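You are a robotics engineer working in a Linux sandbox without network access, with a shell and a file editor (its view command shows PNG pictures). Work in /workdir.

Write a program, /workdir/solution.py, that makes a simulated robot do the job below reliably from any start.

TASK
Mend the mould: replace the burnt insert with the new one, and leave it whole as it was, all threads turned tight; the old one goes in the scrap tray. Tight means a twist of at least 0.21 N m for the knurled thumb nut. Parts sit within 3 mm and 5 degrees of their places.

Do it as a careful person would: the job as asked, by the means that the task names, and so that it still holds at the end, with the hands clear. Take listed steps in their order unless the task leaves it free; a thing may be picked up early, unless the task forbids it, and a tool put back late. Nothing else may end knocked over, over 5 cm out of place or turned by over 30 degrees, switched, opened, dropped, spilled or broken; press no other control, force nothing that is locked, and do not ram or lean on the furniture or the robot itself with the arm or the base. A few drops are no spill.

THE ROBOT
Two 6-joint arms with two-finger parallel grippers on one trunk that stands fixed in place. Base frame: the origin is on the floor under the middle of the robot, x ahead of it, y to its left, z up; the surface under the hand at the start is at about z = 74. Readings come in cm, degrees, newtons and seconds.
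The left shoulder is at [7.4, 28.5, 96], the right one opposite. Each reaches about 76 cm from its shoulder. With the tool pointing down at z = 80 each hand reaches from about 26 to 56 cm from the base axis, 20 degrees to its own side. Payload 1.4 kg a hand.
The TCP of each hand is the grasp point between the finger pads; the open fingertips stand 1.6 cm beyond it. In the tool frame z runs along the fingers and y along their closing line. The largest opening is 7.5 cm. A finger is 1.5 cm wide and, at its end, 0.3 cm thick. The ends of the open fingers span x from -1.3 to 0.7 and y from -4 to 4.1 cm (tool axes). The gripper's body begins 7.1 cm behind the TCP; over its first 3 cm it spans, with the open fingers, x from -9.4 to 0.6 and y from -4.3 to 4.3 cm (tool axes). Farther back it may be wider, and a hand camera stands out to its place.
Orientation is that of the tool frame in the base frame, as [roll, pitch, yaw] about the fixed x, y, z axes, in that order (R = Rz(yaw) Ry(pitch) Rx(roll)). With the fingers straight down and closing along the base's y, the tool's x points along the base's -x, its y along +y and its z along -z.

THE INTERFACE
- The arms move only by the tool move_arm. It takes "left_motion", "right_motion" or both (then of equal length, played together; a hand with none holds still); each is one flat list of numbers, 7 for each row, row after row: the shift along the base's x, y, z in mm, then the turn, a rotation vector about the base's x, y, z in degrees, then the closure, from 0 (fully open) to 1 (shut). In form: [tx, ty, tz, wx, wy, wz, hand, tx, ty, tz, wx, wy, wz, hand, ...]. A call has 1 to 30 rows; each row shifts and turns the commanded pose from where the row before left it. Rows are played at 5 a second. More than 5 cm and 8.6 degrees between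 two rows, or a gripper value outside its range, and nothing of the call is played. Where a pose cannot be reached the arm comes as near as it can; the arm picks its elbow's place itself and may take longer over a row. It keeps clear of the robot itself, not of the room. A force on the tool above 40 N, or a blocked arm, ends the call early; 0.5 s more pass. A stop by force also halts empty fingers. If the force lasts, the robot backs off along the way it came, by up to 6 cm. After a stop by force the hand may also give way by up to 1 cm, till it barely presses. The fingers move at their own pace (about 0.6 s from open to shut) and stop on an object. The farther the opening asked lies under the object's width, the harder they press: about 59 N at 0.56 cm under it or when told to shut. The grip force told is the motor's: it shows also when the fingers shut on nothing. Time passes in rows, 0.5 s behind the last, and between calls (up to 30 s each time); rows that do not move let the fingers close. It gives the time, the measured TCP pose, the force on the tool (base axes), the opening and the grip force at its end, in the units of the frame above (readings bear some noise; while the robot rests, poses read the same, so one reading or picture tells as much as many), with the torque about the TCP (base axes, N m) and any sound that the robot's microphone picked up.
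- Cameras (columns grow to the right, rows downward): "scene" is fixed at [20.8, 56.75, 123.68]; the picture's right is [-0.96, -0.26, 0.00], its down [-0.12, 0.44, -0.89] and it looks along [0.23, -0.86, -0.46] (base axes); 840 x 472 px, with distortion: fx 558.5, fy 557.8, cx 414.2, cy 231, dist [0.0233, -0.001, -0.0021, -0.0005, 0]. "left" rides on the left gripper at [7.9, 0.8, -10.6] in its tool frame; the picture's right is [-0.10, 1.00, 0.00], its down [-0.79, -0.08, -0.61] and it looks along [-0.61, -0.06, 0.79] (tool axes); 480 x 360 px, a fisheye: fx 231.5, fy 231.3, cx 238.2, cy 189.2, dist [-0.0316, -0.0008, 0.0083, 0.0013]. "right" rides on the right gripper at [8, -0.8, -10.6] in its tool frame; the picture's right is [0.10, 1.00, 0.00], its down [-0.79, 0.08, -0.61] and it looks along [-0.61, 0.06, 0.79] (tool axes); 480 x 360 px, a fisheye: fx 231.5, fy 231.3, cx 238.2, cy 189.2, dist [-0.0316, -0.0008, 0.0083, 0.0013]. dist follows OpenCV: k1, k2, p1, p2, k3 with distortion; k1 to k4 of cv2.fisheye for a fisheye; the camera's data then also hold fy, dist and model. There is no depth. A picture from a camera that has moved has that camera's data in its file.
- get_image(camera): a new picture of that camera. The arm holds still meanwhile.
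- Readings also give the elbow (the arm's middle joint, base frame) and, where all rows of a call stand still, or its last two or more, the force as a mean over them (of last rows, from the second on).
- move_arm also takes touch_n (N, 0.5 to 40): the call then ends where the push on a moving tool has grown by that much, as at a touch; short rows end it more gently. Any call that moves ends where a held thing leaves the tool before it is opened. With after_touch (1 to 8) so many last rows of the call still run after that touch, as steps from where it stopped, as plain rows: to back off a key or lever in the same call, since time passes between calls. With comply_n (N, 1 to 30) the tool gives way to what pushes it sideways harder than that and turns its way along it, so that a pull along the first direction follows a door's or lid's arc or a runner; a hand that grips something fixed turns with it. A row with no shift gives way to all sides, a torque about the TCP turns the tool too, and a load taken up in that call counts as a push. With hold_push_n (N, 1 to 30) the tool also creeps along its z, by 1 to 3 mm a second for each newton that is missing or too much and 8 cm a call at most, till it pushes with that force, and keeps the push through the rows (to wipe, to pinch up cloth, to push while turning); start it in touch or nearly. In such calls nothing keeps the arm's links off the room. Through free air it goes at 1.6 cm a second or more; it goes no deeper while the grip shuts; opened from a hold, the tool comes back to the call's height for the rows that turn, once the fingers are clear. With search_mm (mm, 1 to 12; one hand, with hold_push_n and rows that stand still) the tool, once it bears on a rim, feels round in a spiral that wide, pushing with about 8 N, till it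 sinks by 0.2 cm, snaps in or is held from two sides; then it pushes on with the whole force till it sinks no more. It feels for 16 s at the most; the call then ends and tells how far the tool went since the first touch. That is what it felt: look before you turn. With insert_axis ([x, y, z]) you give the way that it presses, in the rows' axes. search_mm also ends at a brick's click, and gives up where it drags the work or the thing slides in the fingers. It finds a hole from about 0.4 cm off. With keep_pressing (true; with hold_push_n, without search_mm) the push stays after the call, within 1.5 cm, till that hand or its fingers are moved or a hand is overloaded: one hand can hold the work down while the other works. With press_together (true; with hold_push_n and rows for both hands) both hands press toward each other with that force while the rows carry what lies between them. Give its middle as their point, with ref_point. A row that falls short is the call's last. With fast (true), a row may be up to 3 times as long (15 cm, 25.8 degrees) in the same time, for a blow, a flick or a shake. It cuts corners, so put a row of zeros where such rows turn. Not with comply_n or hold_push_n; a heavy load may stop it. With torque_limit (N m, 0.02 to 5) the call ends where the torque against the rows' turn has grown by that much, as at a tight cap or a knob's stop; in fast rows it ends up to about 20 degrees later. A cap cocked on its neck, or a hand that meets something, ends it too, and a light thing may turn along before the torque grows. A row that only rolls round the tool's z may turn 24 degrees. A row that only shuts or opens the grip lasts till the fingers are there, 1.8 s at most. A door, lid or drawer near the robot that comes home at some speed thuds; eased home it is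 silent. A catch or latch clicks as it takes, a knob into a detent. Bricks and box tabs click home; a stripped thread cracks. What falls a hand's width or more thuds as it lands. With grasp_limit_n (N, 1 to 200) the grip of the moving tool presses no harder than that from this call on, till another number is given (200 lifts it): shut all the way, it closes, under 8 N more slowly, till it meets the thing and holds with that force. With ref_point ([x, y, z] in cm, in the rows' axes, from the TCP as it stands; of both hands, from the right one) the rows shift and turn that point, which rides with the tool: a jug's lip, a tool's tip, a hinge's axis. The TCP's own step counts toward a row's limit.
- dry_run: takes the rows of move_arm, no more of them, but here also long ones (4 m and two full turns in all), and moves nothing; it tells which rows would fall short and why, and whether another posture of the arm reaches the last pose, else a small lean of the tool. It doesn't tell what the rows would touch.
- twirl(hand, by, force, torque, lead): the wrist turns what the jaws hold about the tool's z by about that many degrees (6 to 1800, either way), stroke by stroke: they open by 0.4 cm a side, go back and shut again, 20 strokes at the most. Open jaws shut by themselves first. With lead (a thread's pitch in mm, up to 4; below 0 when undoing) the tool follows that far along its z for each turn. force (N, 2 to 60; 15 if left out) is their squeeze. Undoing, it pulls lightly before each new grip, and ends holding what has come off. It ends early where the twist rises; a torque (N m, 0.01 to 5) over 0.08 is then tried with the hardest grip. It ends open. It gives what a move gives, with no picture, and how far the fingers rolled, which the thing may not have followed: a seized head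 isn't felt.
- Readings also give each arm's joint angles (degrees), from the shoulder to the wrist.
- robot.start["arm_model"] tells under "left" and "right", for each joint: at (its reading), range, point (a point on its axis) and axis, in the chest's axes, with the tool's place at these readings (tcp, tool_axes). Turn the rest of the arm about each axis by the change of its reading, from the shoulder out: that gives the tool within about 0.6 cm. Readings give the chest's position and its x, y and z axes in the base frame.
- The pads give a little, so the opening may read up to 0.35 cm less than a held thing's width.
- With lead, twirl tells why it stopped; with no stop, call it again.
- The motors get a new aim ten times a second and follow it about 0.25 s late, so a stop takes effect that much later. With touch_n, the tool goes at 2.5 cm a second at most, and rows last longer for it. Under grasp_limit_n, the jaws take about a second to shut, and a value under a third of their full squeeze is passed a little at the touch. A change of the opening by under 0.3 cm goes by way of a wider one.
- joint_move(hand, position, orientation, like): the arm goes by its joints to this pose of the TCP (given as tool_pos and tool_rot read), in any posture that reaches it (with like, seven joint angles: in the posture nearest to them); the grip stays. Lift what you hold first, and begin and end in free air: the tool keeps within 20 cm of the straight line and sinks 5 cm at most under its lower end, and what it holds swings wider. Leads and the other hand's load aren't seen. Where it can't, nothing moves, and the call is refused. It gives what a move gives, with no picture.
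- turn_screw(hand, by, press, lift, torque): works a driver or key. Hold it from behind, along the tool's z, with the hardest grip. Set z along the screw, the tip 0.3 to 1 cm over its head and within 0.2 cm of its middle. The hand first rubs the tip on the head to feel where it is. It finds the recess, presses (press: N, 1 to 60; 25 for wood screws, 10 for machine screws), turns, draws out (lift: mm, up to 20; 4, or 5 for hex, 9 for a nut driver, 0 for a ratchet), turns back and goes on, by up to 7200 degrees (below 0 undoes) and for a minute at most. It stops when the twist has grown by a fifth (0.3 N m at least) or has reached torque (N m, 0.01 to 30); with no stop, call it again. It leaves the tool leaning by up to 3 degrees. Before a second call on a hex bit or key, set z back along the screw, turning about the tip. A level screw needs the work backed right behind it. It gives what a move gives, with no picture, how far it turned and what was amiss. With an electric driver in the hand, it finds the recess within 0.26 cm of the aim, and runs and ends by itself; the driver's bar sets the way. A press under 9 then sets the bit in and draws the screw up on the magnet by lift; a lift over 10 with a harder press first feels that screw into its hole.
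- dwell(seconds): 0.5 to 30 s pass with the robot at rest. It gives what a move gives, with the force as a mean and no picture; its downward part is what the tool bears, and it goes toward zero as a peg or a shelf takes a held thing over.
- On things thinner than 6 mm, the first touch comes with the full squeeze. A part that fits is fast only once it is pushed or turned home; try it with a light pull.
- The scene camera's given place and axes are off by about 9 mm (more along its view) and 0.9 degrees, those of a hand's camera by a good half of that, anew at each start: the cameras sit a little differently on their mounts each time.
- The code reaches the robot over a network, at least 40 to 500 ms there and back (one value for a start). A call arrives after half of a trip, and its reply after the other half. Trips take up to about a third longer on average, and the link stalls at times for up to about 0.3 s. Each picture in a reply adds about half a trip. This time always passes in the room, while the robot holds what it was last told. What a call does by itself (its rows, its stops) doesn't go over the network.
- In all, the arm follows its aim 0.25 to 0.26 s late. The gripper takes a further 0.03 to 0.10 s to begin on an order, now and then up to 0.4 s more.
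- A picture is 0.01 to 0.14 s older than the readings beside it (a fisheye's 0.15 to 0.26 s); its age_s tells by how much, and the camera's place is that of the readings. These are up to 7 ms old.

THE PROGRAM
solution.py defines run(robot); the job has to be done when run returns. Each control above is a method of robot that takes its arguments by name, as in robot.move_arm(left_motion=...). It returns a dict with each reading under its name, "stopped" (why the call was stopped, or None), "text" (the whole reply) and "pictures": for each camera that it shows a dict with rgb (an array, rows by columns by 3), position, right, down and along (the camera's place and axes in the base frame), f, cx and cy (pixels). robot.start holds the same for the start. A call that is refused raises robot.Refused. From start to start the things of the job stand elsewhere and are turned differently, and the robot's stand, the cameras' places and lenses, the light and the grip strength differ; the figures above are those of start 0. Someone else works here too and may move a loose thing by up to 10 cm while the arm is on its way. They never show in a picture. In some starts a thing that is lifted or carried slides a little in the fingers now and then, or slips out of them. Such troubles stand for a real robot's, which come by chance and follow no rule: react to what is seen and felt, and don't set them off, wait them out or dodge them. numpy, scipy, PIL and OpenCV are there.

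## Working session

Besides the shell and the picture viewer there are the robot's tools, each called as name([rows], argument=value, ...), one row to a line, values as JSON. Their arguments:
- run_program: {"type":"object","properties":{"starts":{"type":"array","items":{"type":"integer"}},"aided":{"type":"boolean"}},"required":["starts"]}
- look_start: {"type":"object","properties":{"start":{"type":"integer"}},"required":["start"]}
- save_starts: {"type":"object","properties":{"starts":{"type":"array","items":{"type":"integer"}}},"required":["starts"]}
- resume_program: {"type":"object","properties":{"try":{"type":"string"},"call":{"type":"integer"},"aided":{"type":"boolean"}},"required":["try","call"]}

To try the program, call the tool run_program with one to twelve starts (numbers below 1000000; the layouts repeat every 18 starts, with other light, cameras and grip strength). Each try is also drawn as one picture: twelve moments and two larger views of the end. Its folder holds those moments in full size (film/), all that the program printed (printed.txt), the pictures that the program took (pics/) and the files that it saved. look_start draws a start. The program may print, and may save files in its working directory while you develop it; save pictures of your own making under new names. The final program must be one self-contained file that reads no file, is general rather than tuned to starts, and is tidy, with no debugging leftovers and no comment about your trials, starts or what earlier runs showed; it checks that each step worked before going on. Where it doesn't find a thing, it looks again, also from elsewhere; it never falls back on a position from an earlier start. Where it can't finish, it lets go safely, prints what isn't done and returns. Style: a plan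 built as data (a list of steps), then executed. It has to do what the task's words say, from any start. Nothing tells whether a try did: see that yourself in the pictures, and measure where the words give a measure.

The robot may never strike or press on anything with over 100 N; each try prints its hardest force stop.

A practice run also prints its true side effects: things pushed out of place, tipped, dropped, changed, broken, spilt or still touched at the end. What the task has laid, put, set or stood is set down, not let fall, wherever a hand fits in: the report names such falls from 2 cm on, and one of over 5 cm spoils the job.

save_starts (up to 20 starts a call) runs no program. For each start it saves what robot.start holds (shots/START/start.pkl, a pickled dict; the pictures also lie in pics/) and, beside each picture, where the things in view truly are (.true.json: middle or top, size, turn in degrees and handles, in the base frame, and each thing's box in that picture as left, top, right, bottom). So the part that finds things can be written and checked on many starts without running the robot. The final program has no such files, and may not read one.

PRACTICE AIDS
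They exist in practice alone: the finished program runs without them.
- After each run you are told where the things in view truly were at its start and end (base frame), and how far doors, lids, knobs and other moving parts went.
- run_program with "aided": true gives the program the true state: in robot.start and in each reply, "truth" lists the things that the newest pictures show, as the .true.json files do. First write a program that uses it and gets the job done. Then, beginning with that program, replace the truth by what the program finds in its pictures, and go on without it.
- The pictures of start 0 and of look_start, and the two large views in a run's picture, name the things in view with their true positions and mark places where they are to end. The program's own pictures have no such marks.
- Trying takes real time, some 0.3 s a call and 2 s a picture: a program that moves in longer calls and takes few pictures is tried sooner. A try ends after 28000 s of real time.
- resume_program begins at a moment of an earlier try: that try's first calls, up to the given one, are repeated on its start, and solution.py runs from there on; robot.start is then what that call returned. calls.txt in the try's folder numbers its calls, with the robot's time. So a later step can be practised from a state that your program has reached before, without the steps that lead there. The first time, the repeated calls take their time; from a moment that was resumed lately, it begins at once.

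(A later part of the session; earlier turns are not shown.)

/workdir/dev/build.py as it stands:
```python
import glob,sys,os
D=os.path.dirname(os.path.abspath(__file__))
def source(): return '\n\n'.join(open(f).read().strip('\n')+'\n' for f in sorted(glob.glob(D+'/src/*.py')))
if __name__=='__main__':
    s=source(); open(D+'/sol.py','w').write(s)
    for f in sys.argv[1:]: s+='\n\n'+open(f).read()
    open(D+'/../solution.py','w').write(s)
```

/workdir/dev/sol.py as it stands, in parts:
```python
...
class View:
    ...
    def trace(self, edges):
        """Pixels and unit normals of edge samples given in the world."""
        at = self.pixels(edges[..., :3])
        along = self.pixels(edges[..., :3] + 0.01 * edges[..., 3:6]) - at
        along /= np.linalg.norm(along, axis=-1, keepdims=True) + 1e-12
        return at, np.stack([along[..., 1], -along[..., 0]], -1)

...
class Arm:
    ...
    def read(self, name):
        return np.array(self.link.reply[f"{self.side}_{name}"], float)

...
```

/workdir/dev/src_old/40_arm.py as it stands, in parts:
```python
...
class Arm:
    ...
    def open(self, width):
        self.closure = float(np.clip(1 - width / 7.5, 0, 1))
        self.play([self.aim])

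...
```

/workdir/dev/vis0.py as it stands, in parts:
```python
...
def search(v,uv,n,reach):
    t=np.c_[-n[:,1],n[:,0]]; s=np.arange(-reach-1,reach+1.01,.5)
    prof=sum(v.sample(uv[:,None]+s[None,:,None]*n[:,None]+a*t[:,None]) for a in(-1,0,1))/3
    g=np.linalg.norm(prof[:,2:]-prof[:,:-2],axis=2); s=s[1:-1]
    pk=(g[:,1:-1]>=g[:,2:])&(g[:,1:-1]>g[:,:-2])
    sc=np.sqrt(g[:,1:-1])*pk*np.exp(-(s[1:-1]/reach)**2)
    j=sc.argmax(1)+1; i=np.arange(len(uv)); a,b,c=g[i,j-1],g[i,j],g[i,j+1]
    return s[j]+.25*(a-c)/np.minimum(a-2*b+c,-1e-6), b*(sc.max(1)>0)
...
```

run_program(starts=[1000,1001,1002,1003,1004,1005,1006,1007,1008,1009,1010,1011], aided=false)

```text
start 1000: the program ran to its end; ended at 1144 s after 500 calls; force stops 0; side effects: none; picture: runs/029_start1000/film.png
truly, at the start (base frame, cm): insert middle [49.4, -9.5, 78.0], turned -90.0 degrees; insert middle [53.1, -48.5, 76.0], turned 101.0 degrees; insert middle [49.4, -24.5, 78.0], turned -90.0 degrees; insert middle [55.6, -9.5, 78.0], turned 90.0 degrees; insert middle [55.6, -17.0, 78.0], turned 90.0 degrees; insert middle [55.6, -24.5, 78.0], turned 90.0 degrees; clamp bar middle [52.5, -17.0, 80.3], turned -90.0 degrees; knurled thumb nut middle [52.5, -4.2, 80.1], turned -90.0 degrees; knurled thumb nut middle [52.5, -29.8, 80.1], turned -90.0 degrees; burnt insert middle [49.4, -17.0, 78.0], turned -90.0 degrees; mould scrap top [46.6, 8.2, 74.4], turned -106.0 degrees; jaw pad middle [30.5, 8.0, 75.7], turned -87.0 degrees; scrap tray middle [46.6, 8.2, 75.5], turned -106.0 degrees
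truly, at the end (base frame, cm): insert middle [49.4, -9.5, 78.0], turned -90.0 degrees; insert middle [49.3, -17.1, 78.0], turned -90.0 degrees; insert middle [49.4, -24.5, 78.0], turned -90.0 degrees; insert middle [55.6, -9.5, 78.0], turned 90.0 degrees; insert middle [55.6, -17.0, 78.0], turned 90.0 degrees; insert middle [55.6, -24.5, 78.0], turned 90.0 degrees; clamp bar middle [52.4, -17.1, 80.3], turned -90.0 degrees; knurled thumb nut middle [52.5, -4.2, 80.1], turned 17.0 degrees; knurled thumb nut middle [52.5, -29.8, 80.1], turned -21.0 degrees; burnt insert middle [45.5, 7.9, 76.4], turned -45.0 degrees; mould scrap top [46.6, 8.2, 74.4], turned -106.0 degrees; jaw pad middle [30.5, 8.0, 75.7], turned -87.0 degrees; lock pin middle [39.0, 63.1, 75.6], turned -90.0 degrees; scrap tray middle [46.6, 8.2, 75.5], turned -106.0 degrees; jaw pad middle [49.5, 63.5, 75.7], turned -90.0 degrees
Trying to fit the new insert: the new insert lies otherwise than it was seen before.
Trying to fit the new insert: the new insert lies otherwise than it was seen before.
Trying to fit the new insert: the new insert lies otherwise than it was seen before.
The left nut is turned with 0.55 N m.
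The right nut is turned with 0.52 N m.
The mould is mended.

start 1001: the program ran to its end; ended at 1082 s after 435 calls; force stops 0; side effects: none; picture: runs/029_start1001/film.png
truly, at the start (base frame, cm): insert middle [44.4, -4.5, 78.0], turned -90.0 degrees; insert middle [28.1, -24.0, 76.0], turned 139.0 degrees; insert middle [44.4, -19.5, 78.0], turned -90.0 degrees; insert middle [50.6, -4.5, 78.0], turned 90.0 degrees; insert middle [50.6, -12.0, 78.0], turned 90.0 degrees; insert middle [50.6, -19.5, 78.0], turned 90.0 degrees; clamp bar middle [47.5, -12.0, 80.3], turned -90.0 degrees; knurled thumb nut middle [47.5, 0.8, 80.1], turned -90.0 degrees; knurled thumb nut middle [47.5, -24.8, 80.1], turned -90.0 degrees; burnt insert middle [44.4, -12.0, 78.0], turned -90.0 degrees; mould scrap top [51.4, 12.0, 74.4], turned 117.0 degrees; lock pin middle [34.0, 68.1, 75.6], turned -90.0 degrees; jaw pad middle [25.5, 13.0, 75.7], turned -87.0 degrees; jaw pad middle [44.5, 68.5, 75.7], turned -90.0 degrees; gripper jaw middle [54.0, 68.5, 78.6], turned -90.0 degrees; scrap tray middle [51.4, 12.0, 75.5], turned 117.0 degrees
truly, at the end (base frame, cm): insert middle [44.4, -4.5, 78.0], turned -90.0 degrees; insert middle [44.4, -12.0, 78.0], turned -90.0 degrees; insert middle [44.4, -19.5, 78.0], turned -90.0 degrees; insert middle [50.6, -4.5, 78.0], turned 90.0 degrees; insert middle [50.6, -12.0, 78.0], turned 90.0 degrees; insert middle [50.6, -19.5, 78.0], turned 90.0 degrees; clamp bar middle [47.6, -12.0, 80.3], turned -90.0 degrees; knurled thumb nut middle [47.5, 0.8, 80.1], turned -6.0 degrees; knurled thumb nut middle [47.5, -24.8, 80.1], turned -15.0 degrees; burnt insert middle [51.5, 12.1, 76.4], turned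 -33.0 degrees; mould scrap top [51.4, 12.0, 74.4], turned 117.0 degrees; jaw pad middle [25.5, 13.0, 75.7], turned -87.0 degrees; lock pin middle [34.0, 68.1, 75.6], turned -90.0 degrees; scrap tray middle [51.4, 12.0, 75.5], turned 117.0 degrees; black-tipped post strap middle [45.3, -65.5, 75.9], turned 0.0 degrees; jaw pad middle [44.5, 68.5, 75.7], turned -90.0 degrees
The left nut is turned with 0.46 N m.
The right nut is turned with 0.57 N m.
The mould is mended.

start 1002: the program ran to its end; ended at 941 s after 424 calls; force stops 0; side effects: none; picture: runs/029_start1002/film.png
truly, at the start (base frame, cm): insert middle [44.4, -4.5, 78.0], turned -90.0 degrees; insert middle [43.0, -32.7, 76.0], turned -2.0 degrees; insert middle [44.4, -19.5, 78.0], turned -90.0 degrees; insert middle [50.6, -4.5, 78.0], turned 90.0 degrees; insert middle [50.6, -12.0, 78.0], turned 90.0 degrees; insert middle [50.6, -19.5, 78.0], turned 90.0 degrees; clamp bar middle [47.5, -12.0, 80.3], turned -90.0 degrees; knurled thumb nut middle [47.5, 0.8, 80.1], turned -90.0 degrees; knurled thumb nut middle [47.5, -24.8, 80.1], turned -90.0 degrees; burnt insert middle [44.4, -12.0, 78.0], turned -90.0 degrees; mould scrap top [42.4, 12.2, 74.4], turned -80.0 degrees; jaw pad middle [25.5, 13.0, 75.7], turned -87.0 degrees; scrap tray middle [42.4, 12.2, 75.5], turned -80.0 degrees
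truly, at the end (base frame, cm): insert middle [44.4, -4.5, 78.0], turned -90.0 degrees; insert middle [44.4, -12.1, 78.0], turned -90.0 degrees; insert middle [44.4, -19.5, 78.0], turned -90.0 degrees; insert middle [50.6, -4.5, 78.0], turned 90.0 degrees; insert middle [50.6, -12.0, 78.0], turned 90.0 degrees; insert middle [50.6, -19.5, 78.0], turned 90.0 degrees; clamp bar middle [47.4, -12.1, 80.3], turned -90.0 degrees; knurled thumb nut middle [47.5, 0.8, 80.1], turned -97.0 degrees; knurled thumb nut middle [47.5, -24.8, 80.1], turned -23.0 degrees; burnt insert middle [42.8, 12.5, 76.4], turned -35.0 degrees; mould scrap top [42.4, 12.2, 74.4], turned -80.0 degrees; jaw pad middle [25.5, 13.0, 75.7], turned -87.0 degrees; scrap tray middle [42.4, 12.2, 75.5], turned -80.0 degrees; black-tipped post strap middle [45.3, -65.5, 75.9], turned 0.0 degrees; jaw pad middle [44.5, 68.5, 75.7], turned -90.0 degrees; pasted negative plate middle [45.3, -73.5, 81.6], turned 0.0 degrees
The left nut is turned with 0.60 N m.
The right nut is turned with 0.47 N m.
The mould is mended.

start 1003: the program ran to its end; ended at 1068 s after 419 calls; force stops 0; side effects: none; picture: runs/029_start1003/film.png
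truly, at the start (base frame, cm): insert middle [44.4, 5.5, 78.0], turned -90.0 degrees; insert middle [33.0, -1.9, 76.0], turned 51.0 degrees; insert middle [44.4, -9.5, 78.0], turned -90.0 degrees; insert middle [50.6, 5.5, 78.0], turned 90.0 degrees; insert middle [50.6, -2.0, 78.0], turned 90.0 degrees; insert middle [50.6, -9.5, 78.0], turned 90.0 degrees; clamp bar middle [47.5, -2.0, 80.3], turned -90.0 degrees; knurled thumb nut middle [47.5, 10.8, 80.1], turned -90.0 degrees; knurled thumb nut middle [47.5, -14.8, 80.1], turned -90.0 degrees; burnt insert middle [44.4, -2.0, 78.0], turned -90.0 degrees; mould scrap top [40.1, 27.0, 74.4], turned -111.0 degrees; jaw pad middle [25.5, 23.0, 75.7], turned -87.0 degrees; pasted negative plate middle [45.3, -63.5, 81.6], turned 0.0 degrees; black-tipped post strap middle [45.3, -55.5, 75.9], turned 0.0 degrees; scrap tray middle [40.1, 27.0, 75.5], turned -111.0 degrees; pasted negative plate middle [45.3, -67.1, 81.6], turned 0.0 degrees
truly, at the end (base frame, cm): insert middle [44.4, 5.5, 78.0], turned -90.0 degrees; insert middle [44.5, -1.9, 78.0], turned -90.0 degrees; insert middle [44.4, -9.5, 78.0], turned -90.0 degrees; insert middle [50.6, 5.5, 78.0], turned 90.0 degrees; insert middle [50.6, -2.0, 78.0], turned 90.0 degrees; insert middle [50.6, -9.5, 78.0], turned 90.0 degrees; clamp bar middle [47.4, -2.1, 80.3], turned -90.0 degrees; knurled thumb nut middle [47.5, 10.8, 80.1], turned -29.0 degrees; knurled thumb nut middle [47.5, -14.8, 80.1], turned -1.0 degrees; burnt insert middle [40.1, 27.1, 76.4], turned -51.0 degrees; mould scrap top [40.1, 27.0, 74.4], turned -111.0 degrees; jaw pad middle [25.5, 23.0, 75.7], turned -87.0 degrees; scrap tray middle [40.1, 27.0, 75.5], turned -111.0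 degrees; black-tipped post strap middle [45.3, -55.5, 75.9], turned 0.0 degrees; pasted negative plate middle [45.3, -63.5, 81.6], turned 0.0 degrees; pasted negative plate middle [45.3, -67.1, 81.6], turned 0.0 degrees
The left nut is turned with 0.61 N m.
The right nut is turned with 0.46 N m.
The mould is mended.

start 1004: the program ran to its end; ended at 1004 s after 420 calls; force stops 0; side effects: none; picture: runs/029_start1004/film.png
truly, at the start (base frame, cm): insert middle [44.4, 0.5, 78.0], turned -90.0 degrees; insert middle [39.6, -25.5, 76.0], turned -127.0 degrees; insert middle [44.4, -14.5, 78.0], turned -90.0 degrees; insert middle [50.6, 0.5, 78.0], turned 90.0 degrees; insert middle [50.6, -7.0, 78.0], turned 90.0 degrees; insert middle [50.6, -14.5, 78.0], turned 90.0 degrees; clamp bar middle [47.5, -7.0, 80.3], turned -90.0 degrees; knurled thumb nut middle [47.5, 5.8, 80.1], turned -90.0 degrees; knurled thumb nut middle [47.5, -19.8, 80.1], turned -90.0 degrees; burnt insert middle [44.4, -7.0, 78.0], turned -90.0 degrees; mould scrap top [47.4, 22.1, 74.4], turned -104.0 degrees; jaw pad middle [25.5, 18.0, 75.7], turned -87.0 degrees; lock pin middle [34.0, 73.1, 75.6], turned -90.0 degrees; scrap tray middle [47.4, 22.1, 75.5], turned -104.0 degrees; jaw pad middle [44.5, 73.5, 75.7], turned -90.0 degrees
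truly, at the end (base frame, cm): insert middle [44.4, 0.5, 78.0], turned -90.0 degrees; insert middle [44.4, -7.1, 78.0], turned -90.0 degrees; insert middle [44.4, -14.5, 78.0], turned -90.0 degrees; insert middle [50.6, 0.5, 78.0], turned 90.0 degrees; insert middle [50.6, -7.0, 78.0], turned 90.0 degrees; insert middle [50.6, -14.5, 78.0], turned 90.0 degrees; clamp bar middle [47.5, -7.0, 80.3], turned -90.0 degrees; knurled thumb nut middle [47.5, 5.8, 80.1], turned -23.0 degrees; knurled thumb nut middle [47.5, -19.8, 80.1], turned -16.0 degrees; burnt insert middle [47.1, 22.4, 76.4], turned -30.0 degrees; mould scrap top [47.4, 22.1, 74.4], turned -104.0 degrees; jaw pad middle [25.5, 18.0, 75.7], turned -87.0 degrees; scrap tray middle [47.4, 22.1, 75.5], turned -104.0 degrees; black-tipped post strap middle [45.3, -60.5, 75.9], turned 0.0 degrees; pasted negative plate middle [45.3, -68.5, 81.6], turned 0.0 degrees; pasted negative plate middle [45.3, -72.1, 81.6], turned 0.0 degrees
Trying to screw the left nut tight: no hand can move the left nut from where it is.
The left nut is turned with 0.53 N m.
The right nut is turned with 0.54 N m.
The mould is mended.

start 1005: the program ran to its end; ended at 1008 s after 447 calls; force stops 0; side effects: none; picture: runs/029_start1005/film.png
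truly, at the start (base frame, cm): insert middle [44.4, -4.5, 78.0], turned -90.0 degrees; insert middle [61.0, -17.7, 76.0], turned -48.0 degrees; insert middle [44.4, -19.5, 78.0], turned -90.0 degrees; insert middle [50.6, -4.5, 78.0], turned 90.0 degrees; insert middle [50.6, -12.0, 78.0], turned 90.0 degrees; insert middle [50.6, -19.5, 78.0], turned 90.0 degrees; clamp bar middle [47.5, -12.0, 80.3], turned -90.0 degrees; knurled thumb nut middle [47.5, 0.8, 80.1], turned -90.0 degrees; knurled thumb nut middle [47.5, -24.8, 80.1], turned -90.0 degrees; burnt insert middle [44.4, -12.0, 78.0], turned -90.0 degrees; mould scrap top [49.4, 16.8, 74.4], turned -65.0 degrees; jaw pad middle [25.5, 13.0, 75.7], turned -87.0 degrees; scrap tray middle [49.4, 16.8, 75.5], turned -65.0 degrees
truly, at the end (base frame, cm): insert middle [44.4, -4.5, 78.0], turned -90.0 degrees; insert middle [44.4, -12.0, 78.0], turned -90.0 degrees; insert middle [44.4, -19.5, 78.0], turned -90.0 degrees; insert middle [50.6, -4.5, 78.0], turned 90.0 degrees; insert middle [50.6, -12.0, 78.0], turned 90.0 degrees; insert middle [50.6, -19.5, 78.0], turned 90.0 degrees; clamp bar middle [47.5, -12.1, 80.3], turned -90.0 degrees; knurled thumb nut middle [47.5, 0.8, 80.1], turned -39.0 degrees; knurled thumb nut middle [47.5, -24.8, 80.1], turned -11.0 degrees; burnt insert middle [49.4, 16.6, 76.4], turned 115.0 degrees; mould scrap top [49.4, 16.8, 74.4], turned -65.0 degrees; jaw pad middle [25.5, 13.0, 75.7], turned -87.0 degrees; scrap tray middle [49.4, 16.8, 75.5], turned -65.0 degrees; lock pin middle [34.0, 68.1, 75.6], turned -90.0 degrees; black-tipped post strap middle [45.3, -65.5, 75.9], turned 0.0 degrees; jaw pad middle [44.5, 68.5, 75.7], turned -90.0 degrees
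The left nut is turned with 0.59 N m.
The right nut is turned with 0.51 N m.
The mould is mended.

start 1006: the program ran to its end; ended at 1061 s after 445 calls; force stops 0; side effects: none; picture: runs/029_start1006/film.png
truly, at the start (base frame, cm): insert middle [44.4, -4.5, 78.0], turned -90.0 degrees; insert middle [37.6, -18.4, 76.0], turned 87.0 degrees; insert middle [44.4, -19.5, 78.0], turned -90.0 degrees; insert middle [50.6, -4.5, 78.0], turned 90.0 degrees; insert middle [50.6, -12.0, 78.0], turned 90.0 degrees; insert middle [50.6, -19.5, 78.0], turned 90.0 degrees; clamp bar middle [47.5, -12.0, 80.3], turned -90.0 degrees; knurled thumb nut middle [47.5, 0.8, 80.1], turned -90.0 degrees; knurled thumb nut middle [47.5, -24.8, 80.1], turned -90.0 degrees; burnt insert middle [44.4, -12.0, 78.0], turned -90.0 degrees; mould scrap top [40.4, 12.4, 74.4], turned -86.0 degrees; lock pin middle [34.0, 68.1, 75.6], turned -90.0 degrees; jaw pad middle [25.5, 13.0, 75.7], turned -87.0 degrees; jaw pad middle [44.5, 68.5, 75.7], turned -90.0 degrees; scrap tray middle [40.4, 12.4, 75.5], turned -86.0 degrees; gripper jaw middle [54.0, 68.5, 78.6], turned -90.0 degrees
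truly, at the end (base frame, cm): insert middle [44.4, -4.5, 78.0], turned -90.0 degrees; insert middle [44.3, -12.1, 78.0], turned -90.0 degrees; insert middle [44.4, -19.5, 78.0], turned -90.0 degrees; insert middle [50.6, -4.5, 78.0], turned 90.0 degrees; insert middle [50.6, -12.0, 78.0], turned 90.0 degrees; insert middle [50.6, -19.5, 78.0], turned 90.0 degrees; clamp bar middle [47.4, -12.1, 80.3], turned -90.0 degrees; knurled thumb nut middle [47.5, 0.8, 80.1], turned -22.0 degrees; knurled thumb nut middle [47.5, -24.8, 80.1], turned -24.0 degrees; burnt insert middle [40.6, 12.6, 76.4], turned -41.0 degrees; mould scrap top [40.4, 12.4, 74.4], turned -86.0 degrees; jaw pad middle [25.5, 13.0, 75.7], turned -87.0 degrees; scrap tray middle [40.4, 12.4, 75.5], turned -86.0 degrees; black-tipped post strap middle [45.3, -65.5, 75.9], turned 0.0 degrees; pasted negative plate middle [45.3, -73.5, 81.6], turned 0.0 degrees
Trying to put the clamp bar back: the clamp bar lies otherwise than it was seen before.
The left nut is turned with 0.54 N m.
The right nut is turned with 0.50 N m.
The mould is mended.

start 1007: the program ran to its end; ended at 1090 s after 476 calls; force stops 0; side effects: none; picture: runs/029_start1007/film.png
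truly, at the start (base frame, cm): insert middle [49.4, -9.5, 78.0], turned -90.0 degrees; insert middle [39.7, -41.9, 76.0], turned 12.0 degrees; insert middle [49.4, -24.5, 78.0], turned -90.0 degrees; insert middle [55.6, -9.5, 78.0], turned 90.0 degrees; insert middle [55.6, -17.0, 78.0], turned 90.0 degrees; insert middle [55.6, -24.5, 78.0], turned 90.0 degrees; clamp bar middle [52.5, -17.0, 80.3], turned -90.0 degrees; knurled thumb nut middle [52.5, -4.2, 80.1], turned -90.0 degrees; knurled thumb nut middle [52.5, -29.8, 80.1], turned -90.0 degrees; burnt insert middle [49.4, -17.0, 78.0], turned -90.0 degrees; mould scrap top [54.7, 13.5, 74.4], turned -102.0 degrees; jaw pad middle [30.5, 8.0, 75.7], turned -87.0 degrees; scrap tray middle [54.7, 13.5, 75.5], turned -102.0 degrees
truly, at the end (base frame, cm): insert middle [49.4, -9.5, 78.0], turned -90.0 degrees; insert middle [49.3, -17.1, 78.0], turned -90.0 degrees; insert middle [49.4, -24.5, 78.0], turned -90.0 degrees; insert middle [55.6, -9.5, 78.0], turned 90.0 degrees; insert middle [55.6, -17.0, 78.0], turned 90.0 degrees; insert middle [55.6, -24.5, 78.0], turned 90.0 degrees; clamp bar middle [52.5, -17.1, 80.3], turned -90.0 degrees; knurled thumb nut middle [52.5, -4.2, 80.1], turned 28.0 degrees; knurled thumb nut middle [52.5, -29.8, 80.1], turned -18.0 degrees; burnt insert middle [53.5, 13.8, 76.4], turned 78.0 degrees; mould scrap top [54.7, 13.5, 74.4], turned -102.0 degrees; jaw pad middle [30.5, 8.0, 75.7], turned -87.0 degrees; jaw pad middle [49.5, 63.5, 75.7], turned -90.0 degrees; scrap tray middle [54.7, 13.5, 75.5], turned -102.0 degrees; gripper jaw middle [59.0, 63.5, 78.6], turned -90.0 degrees
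The left nut is turned with 0.50 N m.
The right nut is turned with 0.48 N m.
The mould is mended.

start 1008: the program ran to its end; ended at 995 s after 410 calls; force stops 0; side effects: none; picture: runs/029_start1008/film.png
truly, at the start (base frame, cm): insert middle [44.4, -9.5, 78.0], turned -90.0 degrees; insert middle [39.8, -40.1, 76.0], turned 35.0 degrees; insert middle [44.4, -24.5, 78.0], turned -90.0 degrees; insert middle [50.6, -9.5, 78.0], turned 90.0 degrees; insert middle [50.6, -17.0, 78.0], turned 90.0 degrees; insert middle [50.6, -24.5, 78.0], turned 90.0 degrees; clamp bar middle [47.5, -17.0, 80.3], turned -90.0 degrees; knurled thumb nut middle [47.5, -4.2, 80.1], turned -90.0 degrees; knurled thumb nut middle [47.5, -29.8, 80.1], turned -90.0 degrees; burnt insert middle [44.4, -17.0, 78.0], turned -90.0 degrees; mould scrap top [39.9, 7.4, 74.4], turned -72.0 degrees; jaw pad middle [25.5, 8.0, 75.7], turned -87.0 degrees; scrap tray middle [39.9, 7.4, 75.5], turned -72.0 degrees; leaflet middle [70.6, -13.6, 87.3], turned -94.0 degrees
truly, at the end (base frame, cm): insert middle [44.4, -9.5, 78.0], turned -90.0 degrees; insert middle [44.3, -17.0, 78.0], turned -90.0 degrees; insert middle [44.4, -24.5, 78.0], turned -90.0 degrees; insert middle [50.6, -9.5, 78.0], turned 90.0 degrees; insert middle [50.6, -17.0, 78.0], turned 90.0 degrees; insert middle [50.6, -24.5, 78.0], turned 90.0 degrees; clamp bar middle [47.5, -16.9, 80.3], turned -90.0 degrees; knurled thumb nut middle [47.5, -4.2, 80.1], turned 8.0 degrees; knurled thumb nut middle [47.5, -29.8, 80.1], turned -6.0 degrees; burnt insert middle [40.0, 7.6, 76.4], turned -28.0 degrees; mould scrap top [39.9, 7.4, 74.4], turned -72.0 degrees; jaw pad middle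 [25.5, 8.0, 75.7], turned -87.0 degrees; scrap tray middle [39.9, 7.4, 75.5], turned -72.0 degrees; jaw pad middle [44.5, 63.5, 75.7], turned -90.0 degrees; gripper jaw middle [54.0, 63.5, 78.6], turned -90.0 degrees
The left nut is turned with 0.50 N m.
The right nut is turned with 0.51 N m.
The mould is mended.

start 1009: the program ran to its end; ended at 951 s after 411 calls; force stops 0; side effects: none; picture: runs/029_start1009/film.png
truly, at the start (base frame, cm): insert middle [44.4, -4.5, 78.0], turned -90.0 degrees; insert middle [38.0, -33.5, 76.0], turned 32.0 degrees; insert middle [44.4, -19.5, 78.0], turned -90.0 degrees; insert middle [50.6, -4.5, 78.0], turned 90.0 degrees; insert middle [50.6, -12.0, 78.0], turned 90.0 degrees; insert middle [50.6, -19.5, 78.0], turned 90.0 degrees; clamp bar middle [47.5, -12.0, 80.3], turned -90.0 degrees; knurled thumb nut middle [47.5, 0.8, 80.1], turned -90.0 degrees; knurled thumb nut middle [47.5, -24.8, 80.1], turned -90.0 degrees; burnt insert middle [44.4, -12.0, 78.0], turned -90.0 degrees; mould scrap top [43.5, 13.3, 74.4], turned 20.0 degrees; jaw pad middle [25.5, 13.0, 75.7], turned -87.0 degrees; scrap tray middle [43.5, 13.3, 75.5], turned 20.0 degrees
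truly, at the end (base frame, cm): insert middle [44.4, -4.5, 78.0], turned -90.0 degrees; insert middle [44.5, -12.1, 78.0], turned -90.0 degrees; insert middle [44.4, -19.5, 78.0], turned -90.0 degrees; insert middle [50.6, -4.5, 78.0], turned 90.0 degrees; insert middle [50.6, -12.0, 78.0], turned 90.0 degrees; insert middle [50.6, -19.5, 78.0], turned 90.0 degrees; clamp bar middle [47.5, -12.1, 80.3], turned -90.0 degrees; knurled thumb nut middle [47.5, 0.8, 80.1], turned -41.0 degrees; knurled thumb nut middle [47.5, -24.8, 80.1], turned -19.0 degrees; burnt insert middle [43.3, 12.6, 76.4], turned -39.0 degrees; mould scrap top [43.5, 13.3, 74.4], turned 20.0 degrees; jaw pad middle [25.5, 13.0, 75.7], turned -87.0 degrees; scrap tray middle [43.5, 13.3, 75.5], turned 20.0 degrees; lock pin middle [34.0, 68.1, 75.6], turned -90.0 degrees; black-tipped post strap middle [45.3, -65.5, 75.9], turned 0.0 degrees; jaw pad middle [44.5, 68.5, 75.7], turned -90.0 degrees
The left nut is turned with 0.60 N m.
The right nut is turned with 0.47 N m.
The mould is mended.

start 1010: the program ran to its end; ended at 1014 s after 419 calls; force stops 0; side effects: none; picture: runs/029_start1010/film.png
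truly, at the start (base frame, cm): insert middle [44.4, 0.5, 78.0], turned -90.0 degrees; insert middle [33.9, -30.6, 76.0], turned 74.0 degrees; insert middle [44.4, -14.5, 78.0], turned -90.0 degrees; insert middle [50.6, 0.5, 78.0], turned 90.0 degrees; insert middle [50.6, -7.0, 78.0], turned 90.0 degrees; insert middle [50.6, -14.5, 78.0], turned 90.0 degrees; clamp bar middle [47.5, -7.0, 80.3], turned -90.0 degrees; knurled thumb nut middle [47.5, 5.8, 80.1], turned -90.0 degrees; knurled thumb nut middle [47.5, -19.8, 80.1], turned -90.0 degrees; burnt insert middle [44.4, -7.0, 78.0], turned -90.0 degrees; mould scrap top [44.4, 20.6, 74.4], turned -54.0 degrees; jaw pad middle [25.5, 18.0, 75.7], turned -87.0 degrees; lock pin middle [34.0, 73.1, 75.6], turned -90.0 degrees; scrap tray middle [44.4, 20.6, 75.5], turned -54.0 degrees; jaw pad middle [44.5, 73.5, 75.7], turned -90.0 degrees; leaflet middle [72.1, -16.8, 87.3], turned -108.0 degrees
truly, at the end (base frame, cm): insert middle [44.4, 0.5, 78.0], turned -90.0 degrees; insert middle [44.4, -7.1, 78.0], turned -90.0 degrees; insert middle [44.4, -14.5, 78.0], turned -90.0 degrees; insert middle [50.6, 0.5, 78.0], turned 90.0 degrees; insert middle [50.6, -7.0, 78.0], turned 90.0 degrees; insert middle [50.6, -14.5, 78.0], turned 90.0 degrees; clamp bar middle [47.5, -7.1, 80.3], turned -90.0 degrees; knurled thumb nut middle [47.5, 5.8, 80.1], turned -33.0 degrees; knurled thumb nut middle [47.5, -19.8, 80.1], turned 1.0 degrees; burnt insert middle [44.5, 20.9, 76.4], turned -25.0 degrees; mould scrap top [44.4, 20.6, 74.4], turned -54.0 degrees; jaw pad middle [25.5, 18.0, 75.7], turned -87.0 degrees; scrap tray middle [44.4, 20.6, 75.5], turned -54.0 degrees; black-tipped post strap middle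 [45.3, -60.5, 75.9], turned 0.0 degrees; pasted negative plate middle [45.3, -68.5, 81.6], turned 0.0 degrees; pasted negative plate middle [45.3, -72.1, 81.6], turned 0.0 degrees
The left nut is turned with 0.54 N m.
The right nut is turned with 0.50 N m.
The mould is mended.

start 1011: the program ran to its end; ended at 1090 s after 479 calls; force stops 0; side effects: none; picture: runs/029_start1011/film.png
truly, at the start (base frame, cm): insert middle [49.4, -9.5, 78.0], turned -90.0 degrees; insert middle [45.7, -37.7, 76.0], turned -46.0 degrees; insert middle [49.4, -24.5, 78.0], turned -90.0 degrees; insert middle [55.6, -9.5, 78.0], turned 90.0 degrees; insert middle [55.6, -17.0, 78.0], turned 90.0 degrees; insert middle [55.6, -24.5, 78.0], turned 90.0 degrees; clamp bar middle [52.5, -17.0, 80.3], turned -90.0 degrees; knurled thumb nut middle [52.5, -4.2, 80.1], turned -90.0 degrees; knurled thumb nut middle [52.5, -29.8, 80.1], turned -90.0 degrees; burnt insert middle [49.4, -17.0, 78.0], turned -90.0 degrees; mould scrap top [60.6, 10.9, 74.4], turned -86.0 degrees; jaw pad middle [30.5, 8.0, 75.7], turned -87.0 degrees; scrap tray middle [60.6, 10.9, 75.5], turned -86.0 degrees; black-tipped post strap middle [50.3, -70.5, 75.9], turned 0.0 degrees
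truly, at the end (base frame, cm): insert middle [49.4, -9.5, 78.0], turned -90.0 degrees; insert middle [49.4, -17.0, 78.0], turned -90.0 degrees; insert middle [49.4, -24.5, 78.0], turned -90.0 degrees; insert middle [55.6, -9.5, 78.0], turned 90.0 degrees; insert middle [55.6, -17.0, 78.0], turned 90.0 degrees; insert middle [55.6, -24.5, 78.0], turned 90.0 degrees; clamp bar middle [52.4, -17.0, 80.3], turned -90.0 degrees; knurled thumb nut middle [52.5, -4.2, 80.1], turned 55.0 degrees; knurled thumb nut middle [52.5, -29.8, 80.1], turned -11.0 degrees; burnt insert middle [60.7, 10.8, 76.4], turned -101.0 degrees; mould scrap top [60.6, 10.9, 74.4], turned -86.0 degrees; jaw pad middle [30.5, 8.0, 75.7], turned -87.0 degrees; lock pin middle [39.0, 63.1, 75.6], turned -90.0 degrees; jaw pad middle [49.5, 63.5, 75.7], turned -90.0 degrees
The left nut is turned with 0.51 N m.
The right nut is turned with 0.49 N m.
The mould is mended.
```

```bash
cd /workdir/dev; cp ../solution.py /workdir/dev/solution_029.py; rm -rf /tmp/src_029; cp -r src /tmp/src_029; ls ../runs | tail -3; ls ../runs/029_start1000 | head
```

```text
029_start1009
029_start1010
029_start1011
calls.txt
film
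film.png
pics
printed.txt
solution.py
```

View /workdir/runs/029_start1000/film.png

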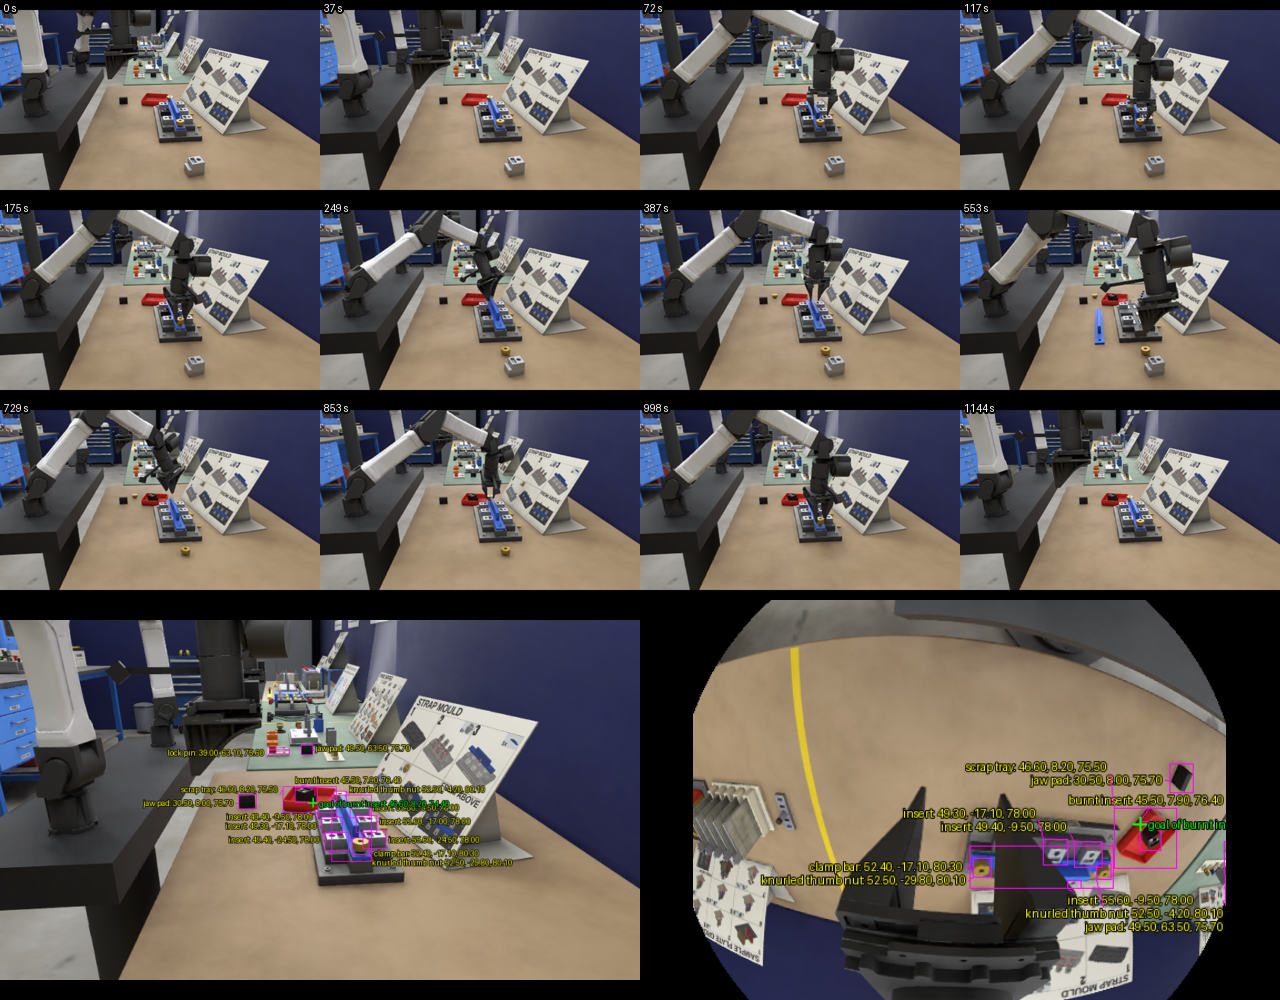

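```bash
cd /workdir/dev; cat > /tmp/tw.py <<'EOF'
import re,glob
import numpy as np
out=[]
for f in sorted(glob.glob('/workdir/runs/02[678]_*/trace.txt')):
    L=open(f,errors='ignore').read().split('\n'); step=None; run=[]; tight=[]; intight=False
    for l in L:
        m=re.search(r'STEP (\d+)',l)
        if m: step=int(m[1]); run=[]
        if step not in (7,8): continue
        if re.search(r'c\d+\s+tighten\s*$',l): intight=True; tight=[]
        m=re.search(r'play -> .* T (-?[\d.]+) w',l)
        if m: (tight if intight else run).append(float(m[1]))
        if 'tighten ->' in l:
            intight=False
            if 'True' in l.split('->')[1][:7] and run: out.append((f.split('/')[3],step,np.median(run),tight))
d=np.array([o[3][-1]-o[2] for o in out]); r=np.array([o[2] for o in out])
print(len(out),'running',r.min(),np.median(r),r.max(),'final minus running',d.min(),np.median(d),d.max())
for i in np.argsort(d)[:8]: print(out[i])
for i in np.argsort(d)[-3:]: print(out[i])
EOF
python3 /tmp/tw.py | cut -c1-200; grep -ah "turned with" ../runs/02[1-9]_*/printed.txt | awk '{print $7}' | sort | uniq -c | tr '\n' ';' | sed 's/  */ /g'
```

```text
62 running 0.03 0.055 0.08 final minus running 0.315 0.45 0.565
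('026_start341', 7, np.float64(0.065), [0.39, 0.44, 0.42, 0.38])
('028_start358', 8, np.float64(0.06), [0.15, 0.12, 0.28, 0.26, 0.35, 0.46])
('028_start365', 7, np.float64(0.06), [0.23, 0.28, 0.16, 0.3, 0.46])
('027_start357', 8, np.float64(0.055), [0.21, 0.08, 0.38, 0.46])
('028_start359', 8, np.float64(0.08), [0.24, 0.34, 0.32, 0.12, 0.33, 0.49])
('026_start339', 8, np.float64(0.06), [0.21, 0.27, 0.38, 0.47])
('026_start347', 7, np.float64(0.07), [0.22, 0.37, 0.22, 0.35, 0.48])
('026_start342', 7, np.float64(0.05), [0.16, 0.27, 0.46])
('026_start343', 7, np.float64(0.05), [0.42, 0.61])
('027_start357', 7, np.float64(0.045), [0.22, 0.22, 0.13, 0.35, 0.45, 0.61])
('028_start368', 8, np.float64(0.045), [0.1, 0.38, 0.61])
 1 0.38; 13 0.46; 11 0.47; 11 0.48; 11 0.49; 14 0.50; 11 0.51; 7 0.52; 3 0.53; 10 0.54; 10 0.55; 5 0.56; 6 0.57; 9 0.58; 3 0.59; 5 0.60; 6 0.61; 1 0.63; 1 0.64; 1 0.69; 1 0.72;
```

```bash
cd /workdir/dev; echo '{"p":0.35,"p_nut":0.45,"max":1}' > cfg.json; python3 build.py x_dev.py x_slip.py
```

```text
(no output)
```

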